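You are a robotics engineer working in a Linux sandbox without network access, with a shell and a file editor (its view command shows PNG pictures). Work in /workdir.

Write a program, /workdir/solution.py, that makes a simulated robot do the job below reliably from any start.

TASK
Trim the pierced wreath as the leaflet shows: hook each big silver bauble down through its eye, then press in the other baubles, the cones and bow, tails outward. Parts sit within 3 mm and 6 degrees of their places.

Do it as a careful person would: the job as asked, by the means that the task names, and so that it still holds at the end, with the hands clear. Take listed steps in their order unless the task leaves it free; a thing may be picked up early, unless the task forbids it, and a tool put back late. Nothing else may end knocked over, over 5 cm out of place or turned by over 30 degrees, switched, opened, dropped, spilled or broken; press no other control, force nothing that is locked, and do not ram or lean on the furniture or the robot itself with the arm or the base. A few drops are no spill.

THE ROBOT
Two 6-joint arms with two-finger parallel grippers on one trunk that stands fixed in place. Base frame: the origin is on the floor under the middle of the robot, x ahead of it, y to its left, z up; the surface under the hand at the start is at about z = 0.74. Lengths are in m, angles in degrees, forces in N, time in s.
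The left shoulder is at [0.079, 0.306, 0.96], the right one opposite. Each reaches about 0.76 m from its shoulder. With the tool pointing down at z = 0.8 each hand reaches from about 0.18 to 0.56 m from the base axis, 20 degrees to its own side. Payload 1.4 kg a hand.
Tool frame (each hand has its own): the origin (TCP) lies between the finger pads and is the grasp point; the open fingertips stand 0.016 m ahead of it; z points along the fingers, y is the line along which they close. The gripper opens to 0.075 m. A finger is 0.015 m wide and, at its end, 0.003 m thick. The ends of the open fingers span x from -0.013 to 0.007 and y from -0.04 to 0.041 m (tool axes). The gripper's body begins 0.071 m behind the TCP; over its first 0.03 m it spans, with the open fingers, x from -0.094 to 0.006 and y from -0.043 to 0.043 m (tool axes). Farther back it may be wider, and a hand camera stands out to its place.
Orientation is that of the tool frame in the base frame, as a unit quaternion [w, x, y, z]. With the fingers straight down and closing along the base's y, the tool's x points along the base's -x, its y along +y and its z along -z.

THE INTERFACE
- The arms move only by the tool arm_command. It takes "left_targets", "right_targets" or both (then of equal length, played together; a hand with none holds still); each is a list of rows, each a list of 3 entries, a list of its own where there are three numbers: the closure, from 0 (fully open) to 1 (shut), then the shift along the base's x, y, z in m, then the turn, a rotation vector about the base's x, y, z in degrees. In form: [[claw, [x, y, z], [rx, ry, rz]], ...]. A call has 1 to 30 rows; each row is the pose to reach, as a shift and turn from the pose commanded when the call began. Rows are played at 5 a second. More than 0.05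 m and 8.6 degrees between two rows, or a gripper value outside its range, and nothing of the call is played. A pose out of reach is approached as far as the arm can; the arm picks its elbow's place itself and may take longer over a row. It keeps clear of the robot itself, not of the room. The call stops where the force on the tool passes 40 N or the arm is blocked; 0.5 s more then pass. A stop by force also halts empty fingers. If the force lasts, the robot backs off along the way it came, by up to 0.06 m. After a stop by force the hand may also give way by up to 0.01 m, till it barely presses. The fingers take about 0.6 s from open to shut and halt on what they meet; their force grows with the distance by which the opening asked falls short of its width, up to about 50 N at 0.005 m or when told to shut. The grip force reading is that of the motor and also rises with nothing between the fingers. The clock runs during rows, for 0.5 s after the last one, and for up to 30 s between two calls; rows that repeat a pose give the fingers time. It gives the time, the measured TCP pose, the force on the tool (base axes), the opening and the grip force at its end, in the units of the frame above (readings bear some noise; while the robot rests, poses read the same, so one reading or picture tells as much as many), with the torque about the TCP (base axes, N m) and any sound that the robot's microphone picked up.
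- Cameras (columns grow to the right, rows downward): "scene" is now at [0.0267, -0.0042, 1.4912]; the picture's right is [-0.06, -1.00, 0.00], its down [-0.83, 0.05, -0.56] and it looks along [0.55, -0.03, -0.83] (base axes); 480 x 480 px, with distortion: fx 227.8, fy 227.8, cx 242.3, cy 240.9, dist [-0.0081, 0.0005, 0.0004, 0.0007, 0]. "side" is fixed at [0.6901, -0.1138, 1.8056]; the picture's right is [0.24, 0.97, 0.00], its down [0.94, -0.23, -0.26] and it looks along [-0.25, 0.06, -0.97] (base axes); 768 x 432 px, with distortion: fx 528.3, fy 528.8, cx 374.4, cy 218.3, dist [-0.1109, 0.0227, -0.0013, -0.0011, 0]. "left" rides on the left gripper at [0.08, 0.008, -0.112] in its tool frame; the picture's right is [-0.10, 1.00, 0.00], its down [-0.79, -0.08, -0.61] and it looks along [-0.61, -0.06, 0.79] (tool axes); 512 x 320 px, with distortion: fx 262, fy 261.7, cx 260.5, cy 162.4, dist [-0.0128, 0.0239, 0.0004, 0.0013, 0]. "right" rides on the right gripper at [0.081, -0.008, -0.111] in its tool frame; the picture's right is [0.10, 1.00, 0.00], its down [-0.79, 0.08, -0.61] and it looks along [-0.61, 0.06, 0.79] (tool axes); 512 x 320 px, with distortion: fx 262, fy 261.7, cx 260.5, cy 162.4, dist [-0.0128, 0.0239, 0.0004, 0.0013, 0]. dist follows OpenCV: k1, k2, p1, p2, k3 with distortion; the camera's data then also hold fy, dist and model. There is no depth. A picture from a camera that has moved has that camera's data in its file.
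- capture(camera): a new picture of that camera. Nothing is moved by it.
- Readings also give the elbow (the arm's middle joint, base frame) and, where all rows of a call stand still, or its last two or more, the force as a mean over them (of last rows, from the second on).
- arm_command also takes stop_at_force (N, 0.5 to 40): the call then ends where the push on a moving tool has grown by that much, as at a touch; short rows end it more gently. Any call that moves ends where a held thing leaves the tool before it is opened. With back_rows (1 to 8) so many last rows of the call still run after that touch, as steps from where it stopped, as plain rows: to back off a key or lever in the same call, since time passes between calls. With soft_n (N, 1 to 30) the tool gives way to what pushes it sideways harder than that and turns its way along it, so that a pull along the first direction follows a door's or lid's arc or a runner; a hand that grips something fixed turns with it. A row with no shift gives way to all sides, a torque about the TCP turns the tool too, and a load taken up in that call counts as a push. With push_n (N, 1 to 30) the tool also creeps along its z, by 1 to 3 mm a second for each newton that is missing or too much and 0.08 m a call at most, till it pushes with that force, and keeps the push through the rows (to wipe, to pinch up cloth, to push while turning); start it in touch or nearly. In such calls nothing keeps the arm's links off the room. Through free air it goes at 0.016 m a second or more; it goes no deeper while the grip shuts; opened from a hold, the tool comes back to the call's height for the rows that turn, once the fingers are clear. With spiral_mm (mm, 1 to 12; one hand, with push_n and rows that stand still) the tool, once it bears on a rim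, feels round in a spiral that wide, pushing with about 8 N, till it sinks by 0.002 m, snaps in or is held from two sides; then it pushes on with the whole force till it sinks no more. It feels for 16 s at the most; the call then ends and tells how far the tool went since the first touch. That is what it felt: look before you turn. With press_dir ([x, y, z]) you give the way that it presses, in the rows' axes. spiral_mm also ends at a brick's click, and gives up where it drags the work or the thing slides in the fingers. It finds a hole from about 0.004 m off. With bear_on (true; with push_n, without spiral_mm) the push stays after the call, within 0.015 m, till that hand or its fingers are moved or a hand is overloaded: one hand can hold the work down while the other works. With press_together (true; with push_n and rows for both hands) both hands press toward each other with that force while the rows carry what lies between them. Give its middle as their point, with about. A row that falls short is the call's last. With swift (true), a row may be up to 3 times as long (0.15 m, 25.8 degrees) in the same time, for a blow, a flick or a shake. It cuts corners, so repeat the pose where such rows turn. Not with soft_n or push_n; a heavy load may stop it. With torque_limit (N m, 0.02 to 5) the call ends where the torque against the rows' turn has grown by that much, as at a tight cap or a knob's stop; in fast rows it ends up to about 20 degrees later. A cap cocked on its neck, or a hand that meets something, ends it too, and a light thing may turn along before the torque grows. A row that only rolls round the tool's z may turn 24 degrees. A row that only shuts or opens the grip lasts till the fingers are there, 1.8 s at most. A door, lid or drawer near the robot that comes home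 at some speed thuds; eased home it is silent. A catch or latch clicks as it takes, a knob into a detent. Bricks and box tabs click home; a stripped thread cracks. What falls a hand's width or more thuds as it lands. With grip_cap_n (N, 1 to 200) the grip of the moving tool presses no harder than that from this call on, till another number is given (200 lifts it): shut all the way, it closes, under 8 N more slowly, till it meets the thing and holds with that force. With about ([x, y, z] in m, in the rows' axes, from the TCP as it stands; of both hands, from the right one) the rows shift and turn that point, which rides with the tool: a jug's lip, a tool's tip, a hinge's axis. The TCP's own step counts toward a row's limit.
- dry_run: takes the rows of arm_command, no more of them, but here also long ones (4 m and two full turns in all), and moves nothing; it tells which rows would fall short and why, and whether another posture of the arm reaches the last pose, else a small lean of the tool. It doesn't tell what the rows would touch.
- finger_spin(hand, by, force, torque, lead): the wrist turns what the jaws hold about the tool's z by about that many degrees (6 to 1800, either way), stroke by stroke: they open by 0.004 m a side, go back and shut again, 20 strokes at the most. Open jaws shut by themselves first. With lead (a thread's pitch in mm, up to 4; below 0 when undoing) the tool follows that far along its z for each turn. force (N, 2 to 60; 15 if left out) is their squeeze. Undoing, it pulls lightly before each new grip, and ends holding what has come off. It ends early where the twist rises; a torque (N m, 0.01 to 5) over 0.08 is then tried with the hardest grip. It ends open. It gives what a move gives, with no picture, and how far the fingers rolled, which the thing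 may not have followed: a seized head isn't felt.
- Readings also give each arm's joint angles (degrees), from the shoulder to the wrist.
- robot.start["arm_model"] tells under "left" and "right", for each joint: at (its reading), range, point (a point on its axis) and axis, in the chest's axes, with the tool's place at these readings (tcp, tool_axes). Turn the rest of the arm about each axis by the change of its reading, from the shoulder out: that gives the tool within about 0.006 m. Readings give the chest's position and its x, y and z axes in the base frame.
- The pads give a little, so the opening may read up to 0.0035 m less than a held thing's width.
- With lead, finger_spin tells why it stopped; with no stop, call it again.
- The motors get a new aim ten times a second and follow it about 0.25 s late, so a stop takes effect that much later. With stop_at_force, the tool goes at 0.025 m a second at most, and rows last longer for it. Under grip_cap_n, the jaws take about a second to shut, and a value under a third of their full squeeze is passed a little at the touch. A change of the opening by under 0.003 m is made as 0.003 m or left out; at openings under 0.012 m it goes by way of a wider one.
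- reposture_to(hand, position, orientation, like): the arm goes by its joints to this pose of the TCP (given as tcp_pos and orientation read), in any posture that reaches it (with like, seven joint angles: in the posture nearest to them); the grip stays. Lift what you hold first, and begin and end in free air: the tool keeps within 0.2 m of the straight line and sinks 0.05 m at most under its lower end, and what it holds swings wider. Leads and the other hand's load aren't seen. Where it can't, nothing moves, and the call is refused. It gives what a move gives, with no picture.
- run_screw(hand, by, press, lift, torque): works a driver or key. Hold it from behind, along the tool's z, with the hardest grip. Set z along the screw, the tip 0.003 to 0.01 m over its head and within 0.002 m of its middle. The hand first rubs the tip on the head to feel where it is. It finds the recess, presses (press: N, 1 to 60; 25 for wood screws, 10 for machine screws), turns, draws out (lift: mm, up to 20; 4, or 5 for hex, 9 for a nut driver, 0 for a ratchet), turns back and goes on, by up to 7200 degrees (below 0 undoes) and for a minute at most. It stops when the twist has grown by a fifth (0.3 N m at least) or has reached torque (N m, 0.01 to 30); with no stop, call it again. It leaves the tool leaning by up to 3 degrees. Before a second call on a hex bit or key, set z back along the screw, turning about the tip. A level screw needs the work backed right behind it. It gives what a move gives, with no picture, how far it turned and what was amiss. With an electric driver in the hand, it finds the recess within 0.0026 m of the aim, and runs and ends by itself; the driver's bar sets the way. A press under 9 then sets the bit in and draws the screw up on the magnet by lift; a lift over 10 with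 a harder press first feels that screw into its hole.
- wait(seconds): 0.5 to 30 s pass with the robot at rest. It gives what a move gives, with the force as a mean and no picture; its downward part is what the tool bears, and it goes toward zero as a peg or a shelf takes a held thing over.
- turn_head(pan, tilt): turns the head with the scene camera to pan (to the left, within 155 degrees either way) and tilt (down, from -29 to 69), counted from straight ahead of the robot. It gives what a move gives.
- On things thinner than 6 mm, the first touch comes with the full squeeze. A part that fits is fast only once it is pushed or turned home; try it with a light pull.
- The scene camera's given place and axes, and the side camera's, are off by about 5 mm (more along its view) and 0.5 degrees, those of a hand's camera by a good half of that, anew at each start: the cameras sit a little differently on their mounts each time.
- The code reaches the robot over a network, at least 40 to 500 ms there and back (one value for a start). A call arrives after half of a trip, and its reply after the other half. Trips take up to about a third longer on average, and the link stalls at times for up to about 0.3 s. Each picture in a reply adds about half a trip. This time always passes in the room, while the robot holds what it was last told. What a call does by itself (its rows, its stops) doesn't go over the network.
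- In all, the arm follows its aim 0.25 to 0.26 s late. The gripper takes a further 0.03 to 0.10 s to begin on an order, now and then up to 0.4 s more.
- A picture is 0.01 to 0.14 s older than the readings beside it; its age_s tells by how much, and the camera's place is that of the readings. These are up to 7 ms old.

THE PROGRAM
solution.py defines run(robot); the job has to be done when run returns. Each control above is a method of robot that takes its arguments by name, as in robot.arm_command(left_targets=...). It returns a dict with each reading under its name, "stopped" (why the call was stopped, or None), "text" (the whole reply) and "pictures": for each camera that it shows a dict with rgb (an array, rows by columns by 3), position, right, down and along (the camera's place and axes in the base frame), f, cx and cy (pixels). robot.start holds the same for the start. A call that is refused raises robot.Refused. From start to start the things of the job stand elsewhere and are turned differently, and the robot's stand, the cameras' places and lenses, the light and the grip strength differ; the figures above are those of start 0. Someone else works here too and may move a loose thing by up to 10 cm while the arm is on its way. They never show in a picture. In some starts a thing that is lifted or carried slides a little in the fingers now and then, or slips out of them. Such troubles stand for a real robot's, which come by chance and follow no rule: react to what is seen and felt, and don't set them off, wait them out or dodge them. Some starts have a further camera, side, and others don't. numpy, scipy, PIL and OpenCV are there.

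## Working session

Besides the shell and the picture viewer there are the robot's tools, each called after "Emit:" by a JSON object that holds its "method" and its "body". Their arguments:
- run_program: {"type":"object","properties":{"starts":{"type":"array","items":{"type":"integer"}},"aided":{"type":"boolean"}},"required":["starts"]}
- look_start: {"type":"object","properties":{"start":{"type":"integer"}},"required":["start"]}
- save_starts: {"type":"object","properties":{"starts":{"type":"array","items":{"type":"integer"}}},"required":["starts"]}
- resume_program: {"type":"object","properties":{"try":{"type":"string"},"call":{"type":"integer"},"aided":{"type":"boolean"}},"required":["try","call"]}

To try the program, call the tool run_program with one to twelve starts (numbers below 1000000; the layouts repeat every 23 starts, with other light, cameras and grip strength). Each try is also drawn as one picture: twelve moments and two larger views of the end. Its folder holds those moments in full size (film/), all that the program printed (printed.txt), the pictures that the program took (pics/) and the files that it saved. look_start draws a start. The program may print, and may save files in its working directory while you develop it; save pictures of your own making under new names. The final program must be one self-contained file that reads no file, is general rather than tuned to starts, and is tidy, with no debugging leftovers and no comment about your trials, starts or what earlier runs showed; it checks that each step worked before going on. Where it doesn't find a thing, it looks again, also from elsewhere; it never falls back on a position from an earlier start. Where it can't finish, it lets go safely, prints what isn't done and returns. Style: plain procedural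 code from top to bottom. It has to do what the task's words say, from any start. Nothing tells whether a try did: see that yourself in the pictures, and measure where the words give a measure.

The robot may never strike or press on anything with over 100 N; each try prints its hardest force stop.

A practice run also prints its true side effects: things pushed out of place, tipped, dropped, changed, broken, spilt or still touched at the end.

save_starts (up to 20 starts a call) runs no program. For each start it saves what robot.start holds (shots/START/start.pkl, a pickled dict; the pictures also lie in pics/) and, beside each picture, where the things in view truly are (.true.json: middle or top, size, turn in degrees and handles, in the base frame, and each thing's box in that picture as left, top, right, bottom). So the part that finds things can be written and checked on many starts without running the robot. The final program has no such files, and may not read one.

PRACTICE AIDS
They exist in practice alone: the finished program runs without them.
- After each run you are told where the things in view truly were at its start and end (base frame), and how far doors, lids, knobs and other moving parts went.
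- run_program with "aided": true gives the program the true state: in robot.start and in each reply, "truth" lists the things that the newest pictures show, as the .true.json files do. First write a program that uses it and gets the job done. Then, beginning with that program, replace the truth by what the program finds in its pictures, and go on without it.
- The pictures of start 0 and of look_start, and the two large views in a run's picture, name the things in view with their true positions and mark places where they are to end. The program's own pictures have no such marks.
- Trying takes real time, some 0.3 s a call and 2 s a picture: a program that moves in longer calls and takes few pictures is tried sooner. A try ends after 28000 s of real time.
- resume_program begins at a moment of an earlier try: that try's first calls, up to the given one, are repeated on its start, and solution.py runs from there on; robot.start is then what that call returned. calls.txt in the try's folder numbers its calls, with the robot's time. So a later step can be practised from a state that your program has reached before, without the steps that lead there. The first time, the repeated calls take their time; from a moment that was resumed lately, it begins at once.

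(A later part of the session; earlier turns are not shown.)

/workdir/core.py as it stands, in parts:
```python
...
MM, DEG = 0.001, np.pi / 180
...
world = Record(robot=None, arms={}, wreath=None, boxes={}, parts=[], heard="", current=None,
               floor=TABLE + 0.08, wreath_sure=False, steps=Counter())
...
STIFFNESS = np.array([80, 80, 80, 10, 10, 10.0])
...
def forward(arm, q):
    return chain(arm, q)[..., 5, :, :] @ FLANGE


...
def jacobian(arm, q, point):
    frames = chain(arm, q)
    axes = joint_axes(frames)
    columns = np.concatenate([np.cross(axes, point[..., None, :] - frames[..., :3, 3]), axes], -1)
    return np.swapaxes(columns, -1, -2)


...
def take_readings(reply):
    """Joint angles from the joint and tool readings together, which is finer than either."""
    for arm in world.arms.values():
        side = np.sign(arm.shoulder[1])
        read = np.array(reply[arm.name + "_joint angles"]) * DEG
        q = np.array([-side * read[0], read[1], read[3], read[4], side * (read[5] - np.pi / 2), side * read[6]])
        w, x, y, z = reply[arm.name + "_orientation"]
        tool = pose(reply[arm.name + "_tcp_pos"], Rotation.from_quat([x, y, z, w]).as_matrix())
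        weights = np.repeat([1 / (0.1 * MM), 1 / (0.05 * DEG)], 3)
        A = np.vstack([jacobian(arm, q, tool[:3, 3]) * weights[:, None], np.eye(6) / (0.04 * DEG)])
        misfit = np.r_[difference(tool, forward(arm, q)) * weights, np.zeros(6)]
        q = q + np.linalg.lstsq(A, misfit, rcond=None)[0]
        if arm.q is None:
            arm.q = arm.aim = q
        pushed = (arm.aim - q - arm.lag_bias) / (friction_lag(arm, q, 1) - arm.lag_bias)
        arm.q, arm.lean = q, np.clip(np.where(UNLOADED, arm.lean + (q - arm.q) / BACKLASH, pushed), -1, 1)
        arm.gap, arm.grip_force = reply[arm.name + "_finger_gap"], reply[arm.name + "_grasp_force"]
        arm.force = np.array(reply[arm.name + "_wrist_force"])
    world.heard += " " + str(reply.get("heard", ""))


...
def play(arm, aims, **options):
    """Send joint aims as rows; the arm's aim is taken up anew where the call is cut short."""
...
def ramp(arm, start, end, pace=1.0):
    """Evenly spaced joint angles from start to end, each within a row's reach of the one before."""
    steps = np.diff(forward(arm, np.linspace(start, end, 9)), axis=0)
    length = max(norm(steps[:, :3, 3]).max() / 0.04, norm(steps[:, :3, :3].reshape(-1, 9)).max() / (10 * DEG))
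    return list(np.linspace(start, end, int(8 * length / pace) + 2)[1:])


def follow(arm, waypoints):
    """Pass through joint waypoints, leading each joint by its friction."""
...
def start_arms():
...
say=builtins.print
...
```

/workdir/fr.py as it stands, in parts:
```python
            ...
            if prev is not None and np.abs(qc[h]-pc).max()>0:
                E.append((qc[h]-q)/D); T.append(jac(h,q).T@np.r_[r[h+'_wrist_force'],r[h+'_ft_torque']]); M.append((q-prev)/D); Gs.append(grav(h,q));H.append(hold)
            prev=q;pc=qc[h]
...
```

```bash
cd /workdir && python3 lg.py 043_start20 100 9999 | grep -v "^Not done\|VERDICT\|before the grip\|above\|left at" | cut -c1-150 | sed -n '/^S 3/,$p' | head -150
```

```text
S 3 n 120 t 258
 examine hook [285.4 285.7 744] z [0.99 -0.14 -0.02] [72 32 13] [97 33 14] T268,285,744/81/90
 off [-114.7 315.5 -40.5 12.9 89.1 0] False False
 plan cost 5.7 edges 126844 legs [(L,19,6,1.1),(put,0,6,1.0),(L,19,10,1.1),(R,8,pass,1.3),(put,0,3,1.2)]
 at grip [-1.4 0.6 1.2 0 0.3 -0.3] n=133 gap 28.4
 closed on 19.4 n=134 gap 18.2
   ~hook 268,285,744/81/90>361,353,778/-5/88 n141
   ~hook 361,353,778/-5/88>358,353,773/-6/88 n146
 sunk [-0.3 0.3 0.2 0.2 -1 0] stays -0.2 n=146 gap 18.2
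 bears [-0.2 0.4 0.5 0.2 -1.1 0.1] n=147 gap 18.2
S 3 n 152 t 330
 examine hook [358.9 340 771.1] z [-0.15 -0.99 0.05] [80 31 14] [98 36 18] T359,353,772/-8/90
 off [-33.6 359.5 -13 88.9 -13.9 0] False False
 plan cost 3.7 edges 57842 legs [(L,19,8,1.1),(R,8,pass,1.3),(put,0,2,1.4)]
 at grip [0.5 -0.1 0.7 -0.1 0 0.3] n=169 gap 28.1
   ~hook 358,353,773/-6/88>359,352,772/-5/88 n170
 closed on 19.4 n=170 gap 17.8
   ~hook 359,352,772/-5/88>276,47,879/29/35 n172
 to pass [0.8 0.4 -2.1 -0.6 13.9 -0.3] [46 3 0] [48 3 0] [0.6 -0.1 0.4 0.6 0.9 -0.1] T256,331,744/16/90
   ~hook 276,47,879/29/35>274,47,879/29/34 n181
 at grip [-0.4 -0.6 -0.1 -0.2 0.1 -0] n=186 gap 16.5
 closed on 7.9 n=187 gap 7.3
   ~hook 274,47,879/29/34>273,45,877/30/26 n189
S 3 n 192 t 411
 plan cost 1.4 edges 53007 legs [(put,0,2,1.4)]
   ~hook 273,45,877/30/26>407,-18,807/-95/4 n196
 in hand [0.2 -0.1 -0.2 2.7 -1.6 -0.4] [0 33 6] [1 34 6] [18 21] doubt [0.5 0.8] T256,331,744/16/90
 eye [-1.4 -0.8 -1.8] [97 7 21] [122 9 29]
   ~hook 407,-18,807/-95/4>408,-17,792/-96/1 n202
   ~hook 408,-17,792/-96/1>406,-19,784/-96/0 n205
 sunk [0.3 0.5 2.8 0.2 0.1 -0.1] stays 0.2 n=206 gap 6.9
   ~hook 406,-19,784/-96/0>406,-18,776/-96/0 n207
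 bears 2 [-0.2 0.2 -10.8 0.5 -0 -0.1] n=208 gap 6.9
 bears 4 [-0.2 0.4 -9.7 0.6 -0.1 -0.1] n=210 gap 6.9
   ~hook 406,-18,776/-96/0>407,-18,769/-96/1 n211
 press 8 n=211 gap 6.9 [snap]
S 4 n 217 t 464
 examine hook [513.2 330.9 777] z [0.48 -0.06 0.88] [74 10 14] [98 11 16] T505,328,764/39/29
 off [120.7 127.8 -7.1 3.5 28.4 0] False False
 plan cost 3.2 edges 45618 legs [(L,8,8,1.0),(put,0,34,2.2)]
 at grip [0.3 -0.8 0.9 -0.1 -0 0.4] n=228 gap 16.8 [snap]
 closed on 7.9 n=229 gap 6.9 [snap]
   ~hook 504,328,764/35/29>401,208,805/-51/1 n231
 in hand [-1.3 -0.1 1.3 1 0.4 -0.6] [5 20 12] [11 27 13] [14 18] doubt [0.5 1.1] T401,208,805/-51/1
 eye [-0.9 0.4 -1.4] [97 13 42] [116 29 43]
   ~hook 401,208,805/-51/1>404,207,797/-51/1 n239
   ~hook 404,207,797/-51/1>401,207,788/-51/1 n241
 sunk [1.4 -0.4 2.6 -0.2 -1.6 0.6] stays 0.4 n=242 gap 6.9
   ~hook 401,207,788/-51/1>402,207,777/-52/1 n243
 bears 2 [1.1 -0 -7.7 -0.1 -1.9 1.2] n=244 gap 6.9
   ~hook 402,207,777/-52/1>402,207,769/-52/2 n245
 press 8 n=245 gap 6.9 [snap]
S 5 n 251 t 534
 examine hook [261.5 318 744.7] z [0.28 -0.96 -0.01] [78 27 17] [96 27 18] T256,331,744/16/90
 off [-258.7 207.6 -40.5 86.5 24.8 0] False False
 plan cost 6.7 edges 113783 legs [(L,19,0,1.0),(put,0,0,1.0),(R,19,1,1.0),(L,8,pass,1.6),(put,0,27,2.1)]
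 at grip [1.5 0.1 0.8 -0.1 -0.4 0] n=267 gap 28.7 [snap]
   ~hook 256,331,744/16/90>255,329,746/15/91 n268
 closed on 19.4 n=268 gap 18.2 [snap]
   ~hook 255,329,746/15/91>268,-54,749/-140/92 n284
   ~hook 268,-54,749/-140/92>268,-53,746/-140/91 n287
 sunk [-1.4 2.8 -0.2 0.4 0.2 0.1] stays 0.2 n=287 gap 18.2
 bears [-1.2 2.5 -0.1 0.4 0.2 0.1] n=288 gap 18.2
   ~hook 268,-53,746/-140/91>267,-52,744/-153/90 n290
S 5 n 293 t 628
 examine hook [261.7 -36.9 746] z [-0.47 0.88 -0.02] [76 33 15] [98 33 17] T267,-52,744/-153/90
 off [-275 -154 -40.5 -79.5 -42.2 -0] False False
 plan cost 4.8 edges 31530 legs [(R,19,6,1.2),(L,8,pass,1.5),(put,0,36,2.1)]
 at grip [1.3 0.8 2 0.6 -0.3 -0] n=309 gap 29
   ~hook 267,-52,744/-153/90>266,-51,744/-149/87 n310
 closed on 19.4 n=310 gap 18.2
   ~hook 266,-51,744/-149/87>348,66,863/-88/55 n312
 to pass [0.9 0.4 -3 0 6.2 0.8] [52 0 0] [55 0 0] [0.5 0 0.3 0.5 0.2 -0] T406,-19,769/-96/0
   ~hook 348,66,863/-88/55>350,66,864/-88/56 n321
 at grip [-0.6 0.2 0.5 0.1 0.2 -0.1] n=322 gap 18.2
 closed on 7.9 n=323 gap 6.9
S 5 n 328 t 704
 plan cost 2.1 edges 28049 legs [(put,0,36,2.1)]
   ~hook 350,66,864/-88/56>520,122,806/-6/3 n330
 in hand [-0.5 0 0.2 2.4 2.1 -0.6] [0 28 7] [3 31 11] [13 22] doubt [0.6 0.8] T406,-19,769/-96/0
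 eye [-1.1 -0 0.5] [96 12 31] [110 19 37]
   ~hook 520,122,806/-6/3>524,120,794/-6/3 n335
   ~eyed 528,81,788/-177/114>527,81,788/-175/117 n335
   ~hook 524,120,794/-6/3>522,118,789/-5/2 n340
 sunk [-1.1 1.3 0.6 0.2 -0.5 -0.2] stays 2.4 n=340 gap 6.9
   ~hook 522,118,789/-5/2>521,118,786/-5/1 n341
 bears 2 [-0.5 1.1 -17.4 0.1 -0.8 -0.2] n=341 gap 6.9
   ~hook 521,118,786/-5/1>521,118,776/-5/1 n342
 bears 4 [-0.1 1.4 -7.5 0.1 -1.2 0] n=343 gap 6.9
   ~hook 521,118,776/-5/1>522,118,769/-5/1 n344
 press 8 n=344 gap 6.9 [snap]
S 6 n 350 t 754
 examine red [495 -83.3 760.4] z [0.04 -0.23 -0.97] [114 19] [123 20] T492,-84,766/85/167
 examine red [494.8 -83.3 760.5] z [0.04 -0.23 -0.97] [191 19] [203 20] T492,-84,766/85/167
 examine red [495 -83.2 760.6] z [0.05 -0.23 -0.97] [227 20] [276 42] T492,-84,766/85/167
 examine red [494.9 -83.5 759.8] z [0.02 -0.23 -0.97] [227 27] [276 44] T492,-84,766/85/167
 off [-16.2 -109.2 -28.5 166.3 13.2 0] False False
 plan cost 4.6 edges 13805 legs [(R,41,22,1.3),(L,41,pass,1.8),(put,0,42,1.6)]
 at grip [-0.9 0.1 -0.7 -0.1 1 0.1] n=373 gap 49.8 [snap]
   ~red 492,-84,766/85/167>494,-82,766/85/163 n374
 closed on 40.6 n=374 gap 40.6 [snap]
   ~red 494,-82,766/85/163>281,-9,897/-20/91 n379
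 to pass [1.3 0.2 0.1 4 -2.3 -2.2] [85 4] [98 4] [0.3 -0.1 0.2 0.1 0.8 0.2] T342,-166,782/-90/0
 at grip [-0.5 0.4 0.7 0 0.1 0.4] n=387 gap 49.8 [snap]
 closed on 40.6 n=388 gap 40.3 [snap]
   ~red 281,-9,897/-20/91>280,-10,898/-21/92 n392
S 6 n 393 t 854
 plan cost 1.6 edges 12888 legs [(put,0,42,1.6)]
   ~red 280,-10,898/-21/92>510,22,813/-143/2 n402
 in hand [0.7 0.2 1.2 -1.5 3.7 2.9] [50 14] [83 17] [0 14] doubt [0.6 1.3] T510,22,813/-143/2
 in hand [0.9 0.2 0.7 -3.2 -0.2 1.8] [59 27] [94 30] [0 15 12] doubt [0.5 1] T510,22,813/-143/2
   ~red 510,22,813/-143/2>509,24,801/-143/1 n407
   ~red 509,24,801/-143/1>508,24,794/-143/2 n409
 sunk [-0.2 -0.3 1.8 -0.2 -0.1 0.2] stays 1.2 n=411 gap 40.3
   ~red 508,24,794/-143/2>509,23,786/-144/2 n412
 bears 2 [-1.6 0.1 -1.4 -0.2 0.1 0.5] n=413 gap 40.3
 press 8 n=414 gap 40.3
   ~red 509,23,786/-144/2>509,24,784/-144/2 n415
 press 14 n=415 gap 40.3 [snap]
S 7 n 421 t 919
 examine red [345 -165 787.6] z [0.02 0 1] [143 0] [153 0] T342,-166,782/-90/0
 examine red [345.1 -164.9 787.7] z [0.02 0.02 1] [220 0] [230 0] T342,-166,782/-90/0
 off [18.6 -191.7 -1.8 -0 0 0] False False
 plan cost 2 edges 27657 legs [(R,41,2,1.0),(put,0,2,1.0)]
 at grip [0 0.7 -0.8 -0 -0.1 0.1] n=437 gap 49.5 [snap]
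 closed on 40.6 n=438 gap 40.6 [snap]
   ~red 342,-166,782/-90/0>326,25,813/-15/1 n440
 in hand [-0.4 0.1 0.8 0.4 1 1.8] [60 13] [61 13] [0 13] doubt [0.7 1.5] T280,-167,782/-90/0
 in hand [-0.4 0.1 0.9 0.6 0.7 2.1] [79 25] [80 25] [0 13 12] doubt [0.5 0.9] T280,-167,782/-90/0
   ~red 326,25,813/-15/1>327,26,801/-16/1 n448
   ~red 327,26,801/-16/1>325,25,794/-16/0 n452
 sunk [-0 -0 2.5 0.3 -0.1 0.7] stays 0.6 n=454 gap 40.6
   ~red 325,25,794/-16/0>325,25,786/-16/1 n455
 bears 2 [0.1 -0.2 -0.4 0.6 -0.4 0.7] n=456 gap 40.6
 press 8 n=457 gap 40.6
   ~red 325,25,786/-16/1>324,25,784/-16/1 n458
 press 14 n=458 gap 40.6 [snap]
S 8 n 464 t 1009
 examine red [283.4 -164.5 787.4] z [-0 -0.02 1] [145 0] [160 0] T280,-167,782/-90/0
 examine red [283 -164.5 787.4] z [0 -0.03 1] [220 0] [235 0] T280,-167,782/-90/0
 off [-43.1 -316.6 -2.1 -0 0 0] False False
 plan cost 2 edges 23596 legs [(L,41,3,1.0),(put,0,3,1.0)]
 at grip [-0.3 0.5 0.1 -1.1 -0.6 0.2] n=484 gap 49.5 [snap]
 closed on 40.6 n=485 gap 40.3 [snap]
   ~red 280,-166,782/-90/0>324,153,812/105/1 n487
 in hand [2.4 -0.5 -1.1 -0.6 1.6 -0] [64 10] [80 12] [0 10] doubt [0.7 1.4] T324,25,784/-16/0
 in hand [2.8 -0.4 -1.6 -0.8 1.6 1.8] [69 20] [86 21] [0 11 9] doubt [0.6 1.1] T324,25,784/-16/0
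   ~red 324,153,812/105/1>328,149,801/105/1 n496
   ~red 328,149,801/105/1>325,151,793/105/2 n497
 sunk [0.3 -0.5 2.8 -0.7 -0.8 0.2] stays 0.2 n=498 gap 40.3
```

```bash
cd /workdir && python3 lg.py 043_start20 464 9999 fm | grep -v "^Not done\|VERDICT" | cut -c1-170 | tail -42; echo; python3 lg.py 043_start15 400 9999 | grep -v "^Not done\|VERDICT\|before the grip\|above\|left at" | cut -c1-150 | sed -n '/^S 7/,$p' | head -60
```

```text
   ~eyed 527,81,788/-175/117>524,-44,846/92/116 n505
   ~eyed 371,189,788/109/116>455,147,852/129/114 n505
   ~eyed 371,-14,788/71/117>637,98,853/-152/116 n505
   ~hook 522,118,769/-5/1>621,132,835/15/2 n505
   ~red 509,24,784/-144/2>424,95,846/133/2 n505
   ~hook 407,-18,769/-96/1>559,-36,828/-76/3 n505
   ~red 324,25,784/-16/1>466,-23,842/4/2 n505
   ~hook 402,207,769/-52/2>478,175,835/-33/2 n505
   ~red 325,150,784/105/2>640,38,847/-124/2 n505
   ~eyed 524,-44,846/92/116>523,-43,845/92/116 n506
   ~hook 559,-36,828/-76/3>558,-35,827/-77/3 n506
   ~wreath 533,68,819/-70/2>533,74,794/-72/11 n508
   ~eyed 523,-43,845/92/116>517,-39,810/90/107 n508
   ~eyed 455,147,852/129/114>454,153,822/127/105 n508
   ~eyed 637,98,853/-152/116>632,97,845/-154/116 n508
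   ~hook 621,132,835/15/2>620,133,828/13/11 n508
   ~red 424,95,846/133/2>422,103,808/133/11 n508
   ~hook 558,-35,827/-77/3>555,-31,799/-78/12 n508
   ~red 466,-23,842/4/2>461,-16,800/1/11 n508
   ~hook 478,175,835/-33/2>480,181,811/-35/11 n508
   ~red 640,38,847/-124/2>635,38,835/-126/11 n508
   ~wreath 533,74,794/-72/11>546,72,819/-73/13 n509
   ~eyed 517,-39,810/90/107>528,-41,831/90/107 n509
   ~eyed 454,153,822/127/105>468,151,850/126/103 n509
   ~eyed 632,97,845/-154/116>645,91,872/-155/114 n509
   ~hook 620,133,828/13/11>634,128,856/12/13 n509
   ~red 422,103,808/133/11>436,102,833/133/13 n509
   ~hook 555,-31,799/-78/12>566,-33,820/-79/13 n509
   ~red 461,-16,800/1/11>473,-17,821/0/13 n509
   ~hook 480,181,811/-35/11>494,179,840/-36/13 n509
   ~red 635,38,835/-126/11>647,32,859/-127/13 n509
   ~wreath 546,72,819/-73/13>489,76,756/-78/0 n510
   ~eyed 528,-41,831/90/107>469,-13,795/84/113 n510
   ~eyed 468,151,850/126/103>424,166,788/115/114 n510
   ~eyed 645,91,872/-155/114>609,100,796/-131/107 n510
   ~hook 634,128,856/12/13>585,127,769/7/0 n510
   ~red 436,102,833/133/13>385,119,784/129/0 n510
   ~hook 566,-33,820/-79/13>500,-30,769/-85/0 n510
   ~red 473,-17,821/0/13>410,-4,784/-4/0 n510
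   ~hook 494,179,840/-36/13>450,190,770/-41/0 n510
   ~red 647,32,859/-127/13>591,32,784/-132/0 n510
the left arm stopped: row 4 (row 4: joint 4 at its end (1 is at the shoulder); short by 0.006 m and 2 degrees)

S 7 n 416 t 936
 examine red [254.2 -16.3 760.1] z [-0.71 -0.44 0.55] [133 30] [147 30] T256,-16,758/-48/58
 off [-72 -43.4 -28.5 29.8 -48.1 0] False False
 plan cost 0 edges 166988 legs
 no plan at start 108 at goal 10482
 plan cost 5.3 edges 24316 legs [(R,41,16,1.1),(L,41,pass,1.4),(put,0,48,2.8)]
 at grip [0 -0.2 0.8 0.1 -0.1 -0] n=428 gap 50 [snap]
 closed on 40.6 n=429 gap 40.3 [snap]
   ~red 256,-16,758/-48/58>452,-102,836/172/38 n431
 to pass [-1.4 -0 0.2 -0.6 -0.9 3.2] [67 12] [72 15] [-0.1 0.1 -0.1 0.9 -1 -0.1] T451,-102,835/171/38
   ~red 452,-102,836/172/38>451,-103,835/171/38 n436
 at grip [0.8 0.5 0.3 -0.2 0.3 -0.2] n=438 gap 49.7 [snap]
 closed on 40.6 n=439 gap 40.3 [snap]
S 7 n 444 t 1013
 plan cost 3.3 edges 173834 legs [(put,0,22,1.1),(L,41,20,1.0),(put,0,40,1.2)]
   ~red 451,-103,835/171/38>355,364,792/-178/56 n454
   ~red 355,364,792/-178/56>352,362,787/-179/57 n455
 sunk [0.1 0.3 -0.5 0.4 -0.8 0.2] stays 0.5 n=457 gap 40.3
 bears [0.1 0.3 -0.5 0.4 -0.8 0.2] n=458 gap 40.3
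S 7 n 463 t 1055
 examine red [357.5 365.3 789.4] z [0.84 -0.11 0.54] [143 34] [145 34] T352,363,786/-179/58
 off [31.3 338.1 -1 7.6 57 0] False False
 plan cost 2.2 edges 22481 legs [(L,41,19,1.0),(put,0,38,1.1)]
 at grip [0.2 0.2 0.4 0.1 0.1 0.3] n=473 gap 49.7
 closed on 40.6 n=474 gap 40.3
   ~red 352,362,787/-179/57>323,28,813/154/4 n476
 in hand [0.5 0.1 -1.1 -2.5 2.2 1.5] [44 35] [54 39] [21 14] doubt [0.4 0.7] T322,28,813/154/4
   ~red 323,28,813/154/4>425,91,766/-154/0 n490
```

```bash
cd /workdir && python3 lg.py 043_start10 0 9999 | grep -v "^Not done\|VERDICT\|before the grip\|above\|left at\|in hand\|sunk\|bears\|plan" | cut -c1-150 | grep -n "" | sed -n '60,150p'
```

```text
60:the silver part keeps turning in the fingers
61:   ~eyed 372,-166,817/-128/63>371,-166,815/-128/63 n263
62:S 0 n 263 t 500
63:   ~eyed 371,-166,815/-128/63>313,-253,771/-175/71 n268
64:S 0 n 270 t 516
65: examine silver [311.4 -247.6 767.6] z [0.77 0.25 -0.59] [130 17 37] [145 24 41] T313,-253,771/-175/71
66: off [-51.8 -83.6 -22.9 -91.7 90.8 -30.1] False False
67: at grip [-0.5 0.1 -0.6 0.3 -0.1 -0.3] n=286 gap 66.4
68: closed on 56.9 n=287 gap 55.5
69:   ~eyed 313,-253,771/-175/71>426,-70,842/-23/153 n289
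70: to pass [0.1 -0.2 -0.1 0.6 0.4 2] [76 7 16] [80 9 20] [-0.4 0 0 0.3 0.1 0.1] T426,-70,843/-23/153
71: at grip [-0.3 0.8 0.2 -0.1 -0.1 -0] n=295 gap 65.5
72: closed on 56.9 n=296 gap 55.5
73:   ~eyed 426,-70,842/-23/153>427,-69,843/-23/153 n298
74:S 0 n 301 t 588
75:   ~eyed 427,-69,843/-23/153>372,-166,809/85/117 n303
76:   ~eyed 372,-166,809/85/117>374,-161,792/86/114 n309
77:   ~eyed 374,-161,792/86/114>373,-162,789/86/114 n310
78:   ~eyed 373,-162,789/86/114>372,-162,787/86/114 n313
79:S 0 n 318 t 624
80: examine silver [363.1 -163.8 791.5] z [0.04 0.01 1] [132 8 17] [151 8 31] T372,-163,788/88/116
81: examine silver [363.1 -163.8 791.7] z [0.04 0.03 1] [195 21 36] [224 23 53] T372,-163,788/88/116
82: off [-0.1 0.1 0.3 -1.5 2.4 -1.2] True False
83: at grip [-0.5 -0.3 0.5 0 0.1 -0.2] n=331 gap 65.5
84: closed on 56.9 n=332 gap 55.5
85:   ~eyed 372,-162,787/86/114>371,-163,789/88/114 n333
86: turned [0.2 0.5 -1.6 0.2 -0.2 0] n=333 gap 55.5
87:S 0 n 339 t 661
88: examine silver [363.3 -163.9 791.6] z [0.41 0.54 -0.74] [121 10 32] [151 18 42] T372,-163,788/90/116
89: off [0.1 0.1 0.2 -65.3 123.5 23] True False
90: at grip [-0.4 -0.2 -0.6 -0 0.2 0] n=349 gap 65.5
91: closed on 56.9 n=350 gap 55.5
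92:   ~eyed 371,-163,789/88/114>351,45,832/67/140 n352
93: to pass [0.2 -0.2 -0.2 -3.3 -17.3 4] [92 8 10] [100 16 20] [-0.3 -0 0.2 -0.6 0.3 -0.1] T351,45,832/67/140
94:the silver part has moved in the fingers
95:   ~eyed 351,45,832/67/140>-255,201,23/-178/124 n365
96:S 1 n 366 t 712
97: examine silver [273.6 184.8 769] z [-0.59 0.81 -0] [48 3 28] [131 4 38] T296,260,786/-149/114
98: examine silver [273.6 178.2 765.6] z [0.01 0.01 1] [80 20 34] [190 31 63] T296,260,786/-149/114
99:   ~eyed 296,260,786/-149/114>294,261,786/-149/114 n379
100:   ~eyed+ 446,260,786/-149/114>444,261,786/-149/114 n379
101: examine silver [548.8 254.9 768.9] z [0.68 -0.34 0.65] [16 1 15] [134 16 18] T444,261,786/-149/114
102: examine silver [548.6 253.7 769.1] z [0.69 -0.32 0.65] [39 4 24] [210 21 35] T444,261,786/-149/114
103: examine silver [384.1 360.9 770.8] z [-0.76 0.5 -0.41] [45 19 15] [150 32 37] T444,261,786/-149/114
104: examine silver [383.8 361.4 770.4] z [-0.78 0.52 -0.36] [75 22 29] [224 44 55] T444,261,786/-149/114
105:the silver part is not where it was
106:S 1 n 390 t 755
107: examine silver [299 252.2 790.6] z [0.02 -0 1] [136 11 32] [153 12 33] T294,261,786/-149/114
108: off [-64.8 219.3 -0.8 1.3 0.6 102.4] False False
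109: at grip [-0.2 -0 0 -0.1 -0.1 -0.1] n=403 gap 65.5 [thud,,thud]
110: closed on 56.9 n=404 gap 55.6 [thud,,thud]
111:   ~eyed 294,261,786/-149/114>370,38,811/109/115 n406
112:   ~eyed 370,38,811/109/115>373,38,791/109/115 n412
113:   ~eyed 373,38,791/109/115>372,39,789/109/115 n416
114:S 1 n 423 t 816
115: examine silver [364.2 33.1 791.8] z [0.08 0.05 1] [129 13 29] [155 14 34] T372,40,788/109/115
116: off [0.4 0.2 0.4 -3.2 4.6 -1.6] True False
117: at grip [0.5 -0.6 0.4 0.8 -0.8 0.3] n=436 gap 65.5
118: closed on 56.9 n=437 gap 55.5
119:   ~eyed 372,39,789/109/115>373,40,790/110/109 n440
120: turned [0 0.5 -1.8 -0 0 0.2] n=440 gap 55.5
121:S 1 n 446 t 863
122: examine silver [364.1 33.1 791.8] z [-0.05 -0.04 1] [136 22 36] [150 28 36] T373,40,789/110/111
123: off [0.2 0.2 0.4 2.2 -2.7 1.5] True False
124:   ~eyed 373,40,790/110/109>373,40,789/110/112 n459
125: at grip [0.5 -0.4 1.3 -0.1 -0.1 0.1] n=462 gap 65.7
126:   ~eyed 373,40,789/110/112>373,41,788/110/118 n463
127: closed on 56.9 n=463 gap 55.6
128:   ~eyed 373,41,788/110/118>373,40,789/109/121 n465
129: turned [0.1 -0.1 -2.9 0.4 0.7 -0.1] n=465 gap 55.6
130:   ~eyed 373,40,789/109/121>373,40,788/109/118 n468
131:S 1 n 471 t 909
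132: examine silver [364.1 33.2 791.6] z [0.06 0.03 1] [131 15 34] [150 28 41] T373,40,788/109/118
133: off [0.3 0.3 0.2 -1.5 3.6 0.6] True False
134: at grip [-1 -0.6 -1 0.1 0.3 -0.2] n=482 gap 65.5
135:   ~wreath 417,-61,756/-90/0>419,-61,756/-90/0 n483
136: closed on 56.9 n=483 gap 55.3
137:   ~eyed 373,40,788/109/118>373,42,790/110/113 n485
138: turned [-0.6 -1 -1.9 -0.2 0.1 0] n=485 gap 55.3
139:   ~eyed 373,42,790/110/113>373,41,788/110/114 n488
140:S 1 n 491 t 950
141: examine silver [364.6 33.3 791.6] z [-0.01 -0.04 1] [133 7 27] [151 8 31] T374,41,788/111/113
142: off [0.8 0.4 0.2 2.1 -0.6 2.3] True False
143: at grip [0.5 0.4 0.4 -0.3 0 -0] n=504 gap 66.3
144: closed on 56.9 n=505 gap 55.5
145:   ~eyed 373,41,788/110/114>374,40,789/107/115 n506
146: turned [-0.7 0.4 -0.4 -0.1 0.1 0.1] n=506 gap 55.5
147:   ~eyed 374,40,789/107/115>373,40,787/107/115 n508
148:S 1 n 512 t 987
149: examine silver [364.5 33.2 791.5] z [-0 0.01 1] [115 13 28] [147 14 37] T373,40,788/107/115
150: off [0.7 0.3 0.1 -0.6 -0.2 -0.2] True False
```

```bash
cd /workdir && grep -v MOVED runs/043_start20/log.txt | tail -32 | head -16 | cut -c1-200; sed -n 496,512p runs/043_start20/calls.txt; echo; awk '/STEP place 0 n 339/,/STEP place 1/' runs/043_start10/log.txt | grep -v register | cut -c1-220; sed -n 352,366p runs/043_start10/calls.txt
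```

```text
   sunk [-0.01 -0.02  2.45  0.35 -0.14  0.7 ] stays 0.6 t=990 n=454 tool [327.72  26.62 805.08] F [-4.1 -5.5  3.3] gap 40.6 []
   bears 2.0 [ 0.06 -0.16 -0.44  0.57 -0.38  0.68] t=994 n=456 tool [327.81  26.91 797.36] F [-0.6 -0.5  3.2] gap 40.6 []
   press 8 t=996 n=457 tool [327.28  26.6  796.65] F [ 1.   2.1 12.1] gap 40.6 []
   press 14 t=997 n=458 tool [326.93  26.04 795.22] F [ 0.6  2.1 17.3] gap 40.6 ['snap']
  left at [-0.08  0.32 -0.84 -0.46  0.35 -0.71]
STEP place 8 n 464 t 1009
  examine red [ 283.44 -164.48  787.36] z [-0.   -0.02  1.  ] [145.   0.] [160.   0.] ('TRUE', [0.28, -0.167, 0.782], -90.0, 0)
  examine red [ 283.03 -164.54  787.37] z [ 0.   -0.03  1.  ] [220.   0.] [235.   0.] ('TRUE', [0.28, -0.167, 0.782], -90.0, 0)
  off [ -43.15 -316.58   -2.14   -0.      0.      0.  ] False False
  plan cost 2.04 edges 23596 legs [('L', 41, 3, 1.0), ('put', 0, 3, 1.0)]
  before the grip [ 2.41 -0.03  0.13  0.02 -0.01 -0.01] [73.  0.] [80.  0.]
   at grip [-0.32  0.49  0.14 -1.12 -0.61  0.21] t=1060 n=484 tool [ 285.51 -164.96  795.17] F [-3.4  6.   2. ] gap 49.5 ['snap']
   closed on 40.6 t=1062 n=485 tool [ 285.19 -164.4   794.94] F [ 1.1 -3.5  3.4] gap 40.3 ['snap']
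  register left [0.79 0.39] [43 23] [ 0.02 -0.61  0.3  -0.05 -0.   -0.01]
  register right [0.84 0.51] [113 107] [-0.52  0.63  0.11  0.03  0.03  0.06]
  in hand [ 2.35 -0.46 -1.08 -0.57  1.6  -0.01] [64. 10.] [80. 12.] [ 0 10] doubt [0.68 1.43] ('TRUE', [0.324, 0.025, 0.784], -16.0, 0)
496 1089.5 s arm_command
497 1091.1 s arm_command
498 1092.8 s arm_command
499 1094.8 s arm_command
500 1096.5 s arm_command
501 1098.3 s arm_command
502 1100.1 s arm_command
503 1102.1 s arm_command
504 1108.3 s arm_command
505 1111.0 s arm_command
506 1112.3 s arm_command
507 1113.5 s arm_command
508 1118.3 s arm_command
509 1120.8 s arm_command
510 1123.4 s arm_command
511 1126.3 s arm_command
512 1127.9 s arm_command

STEP place 0 n 339 t 661
  examine silver [ 363.27 -163.91  791.65] z [ 0.41  0.54 -0.74] [121.  10.  32.] [151.  18.  42.] ('TRUE', [0.372, -0.163, 0.788], 90.0, 116)
  off [  0.05   0.05   0.24 -65.32 123.52  22.99] True False
  plan cost 3.43 edges 6539 legs [('R', 57, 11, 1.0), ('L', 57, 'pass', 1.3), ('put', 0, 36, 1.1)]
  before the grip [-0.19  0.26 -0.01 -0.38 -0.03  0.51] [66. 10. 15.] [75. 15. 22.]
   at grip [-0.39 -0.25 -0.61 -0.03  0.24  0.03] t=678 n=349 tool [ 363.84 -161.24  800.32] F [-0.8 -1.4 -0.6] gap 65.5 []
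   closed on 56.9 t=680 n=350 tool [ 364.12 -161.08  800.28] F [ 2.2 -0.3  0.2] gap 55.5 []
      MOVED ['eyed', 'bauble'] [0.371, -0.163, 0.789] 88.0 114 -> [0.372, -0.163, 0.828] 89.0 115 n 351
      MOVED ['eyed', 'bauble'] [0.372, -0.163, 0.828] 89.0 115 -> [0.351, 0.045, 0.832] 67.0 140 n 352
  to pass [  0.22  -0.22  -0.25  -3.33 -17.3    4.02] [92.  8. 10.] [100.  16.  20.] [-0.31 -0.01  0.21 -0.6   0.33 -0.05] ('TRUE', [0.351, 0.045, 0.832], 67.0, 140)
the silver part has moved in the fingers
      MOVED ['eyed', 'bauble'] [0.351, 0.045, 0.832] 67.0 140 -> [0.35, 0.044, 0.831] 67.0 140 n 360
      MOVED ['eyed', 'bauble'] [0.35, 0.044, 0.831] 67.0 140 -> [0.243, 0.152, 0.821] 81.0 140 n 361
      MOVED ['eyed', 'bauble'] [0.243, 0.152, 0.821] 81.0 140 -> [0.243, 0.156, 0.797] 82.0 136 n 362
      MOVED ['eyed', 'bauble'] [0.243, 0.156, 0.797] 82.0 136 -> [-0.012, 0.242, 0.078] 2.0 65 n 364
      MOVED ['eyed', 'bauble'] [-0.012, 0.242, 0.078] 2.0 65 -> [-0.255, 0.201, 0.023] -178.0 124 n 365
STEP place 1 n 366 t 712
352 686.9 s arm_command
353 687.8 s arm_command
354 688.8 s arm_command
355 690.3 s arm_command
356 694.1 s arm_command
357 694.1 s capture
358 694.2 s capture
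359 695.5 s wait
360 699.7 s arm_command
361 701.6 s arm_command
362 704.6 s arm_command
363 706.6 s arm_command
364 708.3 s arm_command
365 710.4 s arm_command
366 712.2 s arm_command
```

```bash
cd /workdir && awk '/STEP place 8 n 464/,0' runs/043_start20/log.txt | grep -v "MOVED\|register\|Not done\|VERDICT" | cut -c1-200 | tail -12; grep -n "MOVED" runs/043_start20/log.txt | grep "n 50[0-5]" | grep "wreath'\]\|red" | cut -c1-200; cat src/b_wreath.py | sed -n '/^def register/,/^def calibrate/p'
```

```text
  plan cost 2.04 edges 23596 legs [('L', 41, 3, 1.0), ('put', 0, 3, 1.0)]
  before the grip [ 2.41 -0.03  0.13  0.02 -0.01 -0.01] [73.  0.] [80.  0.]
   at grip [-0.32  0.49  0.14 -1.12 -0.61  0.21] t=1060 n=484 tool [ 285.51 -164.96  795.17] F [-3.4  6.   2. ] gap 49.5 ['snap']
   closed on 40.6 t=1062 n=485 tool [ 285.19 -164.4   794.94] F [ 1.1 -3.5  3.4] gap 40.3 ['snap']
  in hand [ 2.35 -0.46 -1.08 -0.57  1.6  -0.01] [64. 10.] [80. 12.] [ 0 10] doubt [0.68 1.43] ('TRUE', [0.324, 0.025, 0.784], -16.0, 0)
  in hand [ 2.84 -0.4  -1.57 -0.79  1.63  1.83] [69. 20.] [86. 21.] [ 0 11  9] doubt [0.62 1.06] ('TRUE', [0.324, 0.025, 0.784], -16.0, 0)
   above [-0.81  0.42 -0.93 -0.33 -0.24  0.24] t=1090 n=496 tool [328.3  146.89 812.07] F [-3.7  0.5  2.3] gap 40.3 []
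   sunk [ 0.35 -0.47  2.84 -0.69 -0.77  0.21] stays 0.2 t=1093 n=498 tool [325.49 148.98 803.64] F [-3.1  1.5  2. ] gap 40.3 []
   bears 2.0 [ 0.5  -0.37 -1.3  -0.89 -1.13  0.04] t=1096 n=500 tool [325.59 148.75 797.17] F [-2.3  0.8  2.3] gap 40.3 []
   press 8 t=1098 n=501 tool [325.92 148.32 796.49] F [-0.6 -0.6  9.4] gap 40.3 []
   press 14 t=1100 n=502 tool [325.6  148.   794.89] F [-0.6  0.5 17.7] gap 40.3 ['snap']
the left arm stopped: row 4 (row 4: joint 4 at its end (1 is at the shoulder); short by 0.006 m and 2.0 degrees)
307:      MOVED ['red', 'bauble'] [0.325, 0.151, 0.786] 105.0 2 -> [0.325, 0.15, 0.784] 105.0 2 n 502
309:      MOVED ['pierced', 'wreath'] [0.417, 0.087, 0.756] -90.0 0 -> [0.533, 0.068, 0.819] -70.0 2 n 505
314:      MOVED ['red', 'bauble'] [0.509, 0.024, 0.784] -144.0 2 -> [0.424, 0.095, 0.846] 133.0 2 n 505
316:      MOVED ['red', 'bauble'] [0.324, 0.025, 0.784] -16.0 1 -> [0.466, -0.023, 0.842] 4.0 2 n 505
318:      MOVED ['red', 'bauble'] [0.325, 0.15, 0.784] 105.0 2 -> [0.64, 0.038, 0.847] -124.0 2 n 505
def register(view):
    """Set a view's pose right by the wreath, if it shows enough of that; gives the correction that this takes."""
    fit = fit_wreath(view, inverse(world.wreath) @ view.pose, (5, 3, 2, 2), (0.4 * MM, 0.06 * DEG))
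    correction = world.wreath @ fit.camera @ inverse(view.pose)
    print("  register", view.arm.name, fit.shares, fit.counts, difference(inverse(correction) @ world.wreath, world.wreath) * np.repeat([1e3, 1 / DEG], 3))  #D
    if ((fit.shares < [0.4, 0.22]) & (fit.counts > 50)).any() and not world.wreath_sure:
        raise WreathLost("the wreath is not where it was")
    view.registered = (fit.shares > [0.55, 0.38]).all()
    view.slack = 1 if view.registered else 3
    view.pose = world.wreath @ fit.camera if view.registered else view.pose
    return correction if view.registered else np.eye(4)


# ---------------------------------------------------------------- calibration

WREATH_SPREAD = np.array([0.05, 0.05, 0.0003, 0.0005, 0.0005, 0.2])
READING_NOISE = np.repeat([0.35 * MM, 0.06 * DEG], 3)


def predicted_cameras(arm, q, lean, unknowns, wreath):
    """Camera poses in the wreath's frame for sets of unknowns: the arm's errors and a nudge of the wreath."""
    errors = unknowns[..., None, :-6]
    return inverse(nudged(wreath, unknowns[..., None, -6:])) @ true_tool(arm, q, lean, errors) @ mount(arm, errors)


def solve_errors(views, wreath):
    """Fit both arms' errors and the wreath's pose to views of the wreath; gives each arm's covariance."""
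    arms, size = list(world.arms.values()), len(ERROR_MEAN)
    mean, spread = np.r_[ERROR_MEAN, ERROR_MEAN, np.zeros(6)], np.r_[ERROR_SPREAD, ERROR_SPREAD, WREATH_SPREAD]
    x = np.r_[arms[0].errors, arms[1].errors, difference(world.wreath, wreath)]
    columns = {arm.name: np.r_[k * size:(k + 1) * size, 2 * size:2 * size + 6] for k, arm in enumerate(arms)}
    for rounds in range(6):
        normal, gradient = np.diag(spread ** -2), (x - mean) / spread ** 2
        for arm in arms:
            own, c = [view for view in views if view.arm is arm], columns[arm.name]
            if not own:
                continue
            q, lean, cameras, weights = (np.array([getattr(view, key) for view in own])
                                         for key in ("q", "lean", "camera", "weight"))
            trials = x[c] + np.vstack([np.zeros(len(c)), np.eye(len(c)) * 1e-6])
            misses = difference(predicted_cameras(arm, q, lean, trials, wreath), cameras)
            J = np.moveaxis(misses[1:] - misses[0], 0, -1) / 1e-6
            if rounds > 1:
                weights = weights / (1 + np.einsum("ni,nij,nj->n", misses[0], weights, misses[0]) / 15)[:, None, None]
            normal[np.ix_(c, c)] += np.einsum("nia,nib->ab", J, weights @ J)
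            gradient[c] += np.einsum("nia,nij,nj->a", J, weights, misses[0])
        x = x - np.linalg.solve(normal, gradient)
    for arm in arms:
        arm.errors = x[columns[arm.name][:size]]
    world.wreath = nudged(wreath, x[-6:])
    return {name: np.linalg.inv(normal)[np.ix_(c, c)] for name, c in columns.items()}


def sensitivity(arm, q):
    """The camera poses expected at the joint angles q, and how they change with the unknowns."""
    unknowns = np.r_[arm.errors, np.zeros(6)]
    trials = unknowns + np.vstack([np.zeros(len(unknowns)), np.eye(len(unknowns)) * 1e-6])
    cameras = predicted_cameras(arm, q, 0.0, trials, world.wreath)
    return cameras[0], np.moveaxis(difference(cameras[1:], cameras[0]), 0, -1) / 1e-6


def sight_wreath(arm, covariance, rough):
    """Look at the wreath from where it tells most about the arm's errors; None if it is not made out."""
    targets = carry(world.wreath, polar(0.03 if rough else 0.08, random.uniform(0, 2 * np.pi, 4000)))
    near, far, slant = (0.3, 0.4, 40) if rough else (0.2, 0.32, 55)
    q, cameras = (column[:200] for column in standpoints(arm, targets, near, far, slant * DEG))
    J = sensitivity(arm, q)[1] / (2 * READING_NOISE[:, None])
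    gain = np.linalg.slogdet(np.eye(6) + J @ covariance @ np.swapaxes(J, 1, 2))[1]
    ring = carry(world.wreath, polar(HOLE_CIRCLE, np.arange(0, 360, 10) * DEG))
    shown = np.array([seen(arm.view, ring, camera).mean() for camera in cameras])
    view = look_from_best(arm, q, gain * np.minimum(shown / (0.8 if rough else 0.55), 1) ** 3, 0.04 if rough else 0.02)
    fit = search_wreath(view, 0.06)
    if fit.shares.min() < 0.48:
        return None
    view.camera = fit.camera
    view.weight = np.linalg.inv(2 * np.linalg.inv(fit.information + np.eye(6)) + np.diag(READING_NOISE ** 2))
    return view


def surprise(view, covariance):
    expected, J = sensitivity(view.arm, view.q[None])
    miss = difference(view.camera, expected[0])
    return miss @ np.linalg.solve(J[0] @ covariance @ J[0].T + np.linalg.inv(view.weight), miss)


def look_at_wreath(arm, near=0.3, far=0.42):
    """A picture of the whole wreath from above."""
    park(other_arm(arm))
    q, cameras = (column[:200] for column in standpoints(arm, world.wreath[:3, 3], near, far, 40 * DEG))
    ring = carry(world.wreath, polar(near / 2, np.arange(0, 360, 10) * DEG))
    return look_from_best(arm, q, 4 * np.array([seen(arm.view, ring, camera).mean() for camera in cameras]), 0.03)


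def find_wreath_again():
    """Find the wreath after it may have been moved, and take what is on it along."""
    world.floor = TABLE + 0.07
    try:
        for arm in sorted(world.arms.values(), key=lambda arm: load_spheres(arm) is not None) * 2:
            view = look_at_wreath(arm)
            fit = search_wreath(view, 0.13)
            print("  wreath again", fit.shares, levelled(view.pose @ inverse(fit.camera), WREATH_TOP)[:2, 3] * 1e3, world.wreath[:2, 3] * 1e3)  #D
            if fit.shares.min() > 0.45:
                move = levelled(view.pose @ inverse(fit.camera), WREATH_TOP) @ inverse(world.wreath)
                for part in world.parts:
                    part.pose = move @ part.pose if is_on_wreath(part.pose) else part.pose
                agreed = norm(difference(move @ world.wreath, world.wreath) * [1, 1, 1, 0, 0, 0.1]) < 0.004
                world.wreath = move @ world.wreath
                if agreed:
                    return
    finally:
        world.floor, world.wreath_sure = TABLE, True


def balance_colours(arm, views):
    """Take the cast out of an arm's camera, by the colour in which it shows the wreath's top."""
    ring, colours = polar(0.097, np.arange(0, 360, 3) * DEG), []
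    for view in views:
        if view.arm is arm:
            colours += list(sample(view.rgb, project(view, ring, view.camera)[None])[0, seen(view, ring, view.camera)])
    arm.gains = (arm.gains * WREATH_COLOUR / np.median(colours, 0)).astype(np.float32)


def calibrate():
```

View /workdir/runs/043_start20/film.png

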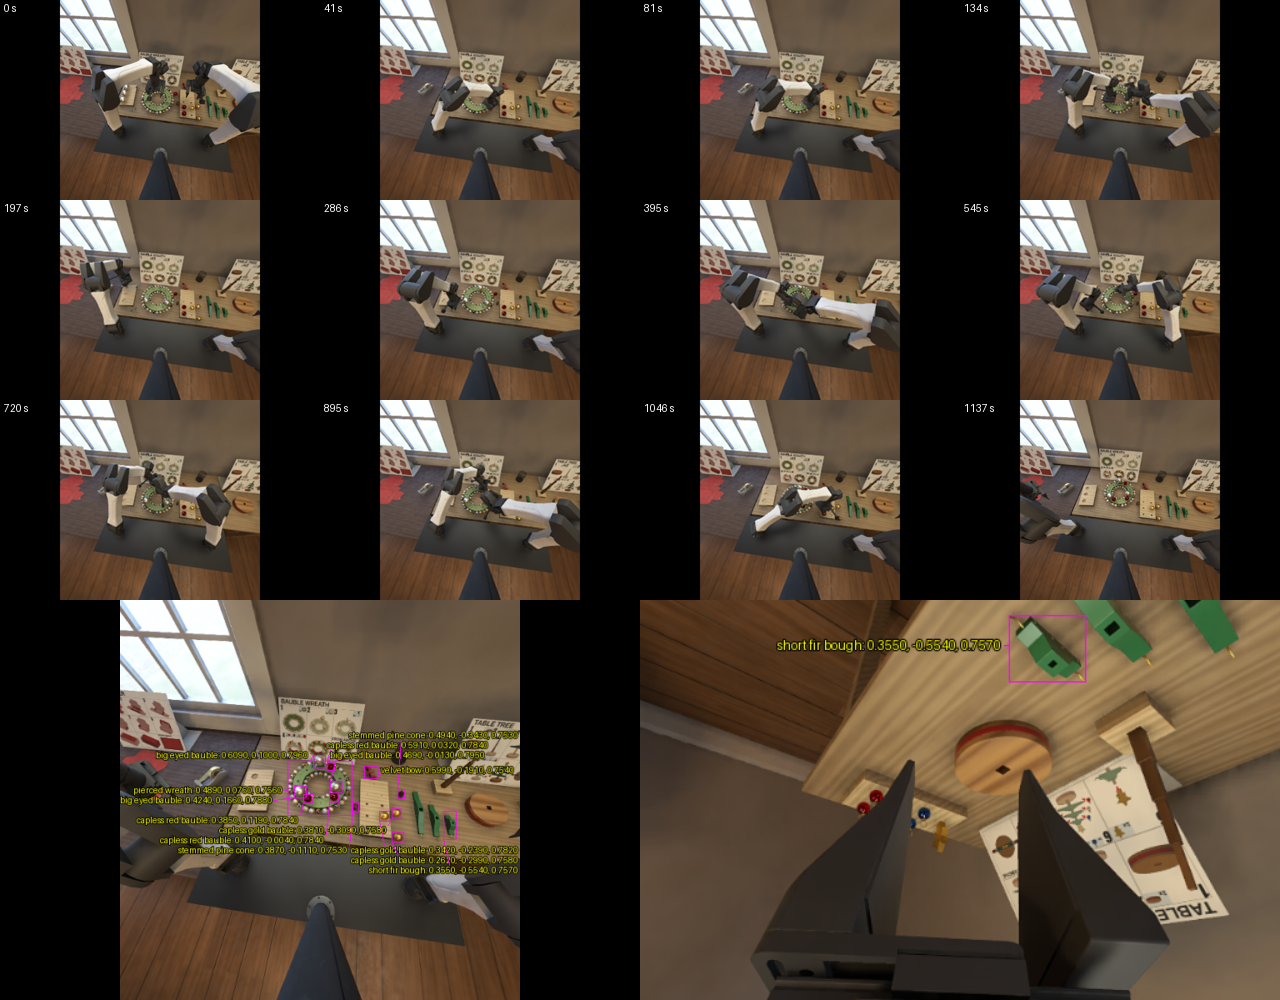

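```bash
cd /workdir && cp solution.py dev_solution.py && cat > solution.py <<'EOF'
import sys
sys.path.insert(0, '/workdir')
import dv, core as C
from core import *
def run(robot):
    world.robot=dv.rec.Rec(robot); start_arms(); L,R=world.arms.values()
    def show(t):
        r=robot.wait(seconds=2); take_readings(r); out=[]
        for a in (L,R):
            w=np.r_[r[a.name+'_wrist_force'],r[a.name+'_ft_torque']]; J=jacobian(a,a.q,forward(a,a.q)[:3,3])
            out+=[a.name[0],'byF',-J.T@w/STIFFNESS/DEG,'book',(a.aim-a.q)/DEG]
        say(t,'t=%.1f'%r['clock'],*out[:5]); say('      ',*out[5:])
    def both(s):
        for a in (L,R): follow(a,[a.q+s*np.array([4,-4,-4,4,4,4])*DEG])
    show('start'); say(list(robot.wait(seconds=.5)))
    both(1); show('moved')
    both(-1); show('back')
    both(1); show('moved')
    try: play(R,ramp(R,R.aim,R.aim+np.array([0,0,8,0,0,0])*DEG),stop_at_force=.5)
    except Trouble as t: say(t)
    show('after right stop')
    both(-1); show('back')
    r=robot.arm_command(right_targets=[[0,[.04*k,0,.02*k],[0,0,0]] for k in range(1,14)]); say(r['text'][:600]); take_readings(r); R.aim=R.q.copy()
    show('after right short')
    for a in (L,R):
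        r=robot.wait(seconds=.5); q=a.q.copy()
        try:
            r=robot.reposture_to(hand=a.name,position=r[a.name+'_tcp_pos'],orientation=r[a.name+'_orientation'],like=r[a.name+'_joint angles']); take_readings(r); a.aim=q
            say(r['text'][:200],(a.q-q)/DEG)
        except robot.Refused as e: say('refused',e)
        show('reposture')
EOF
```

```text
(no output)
```

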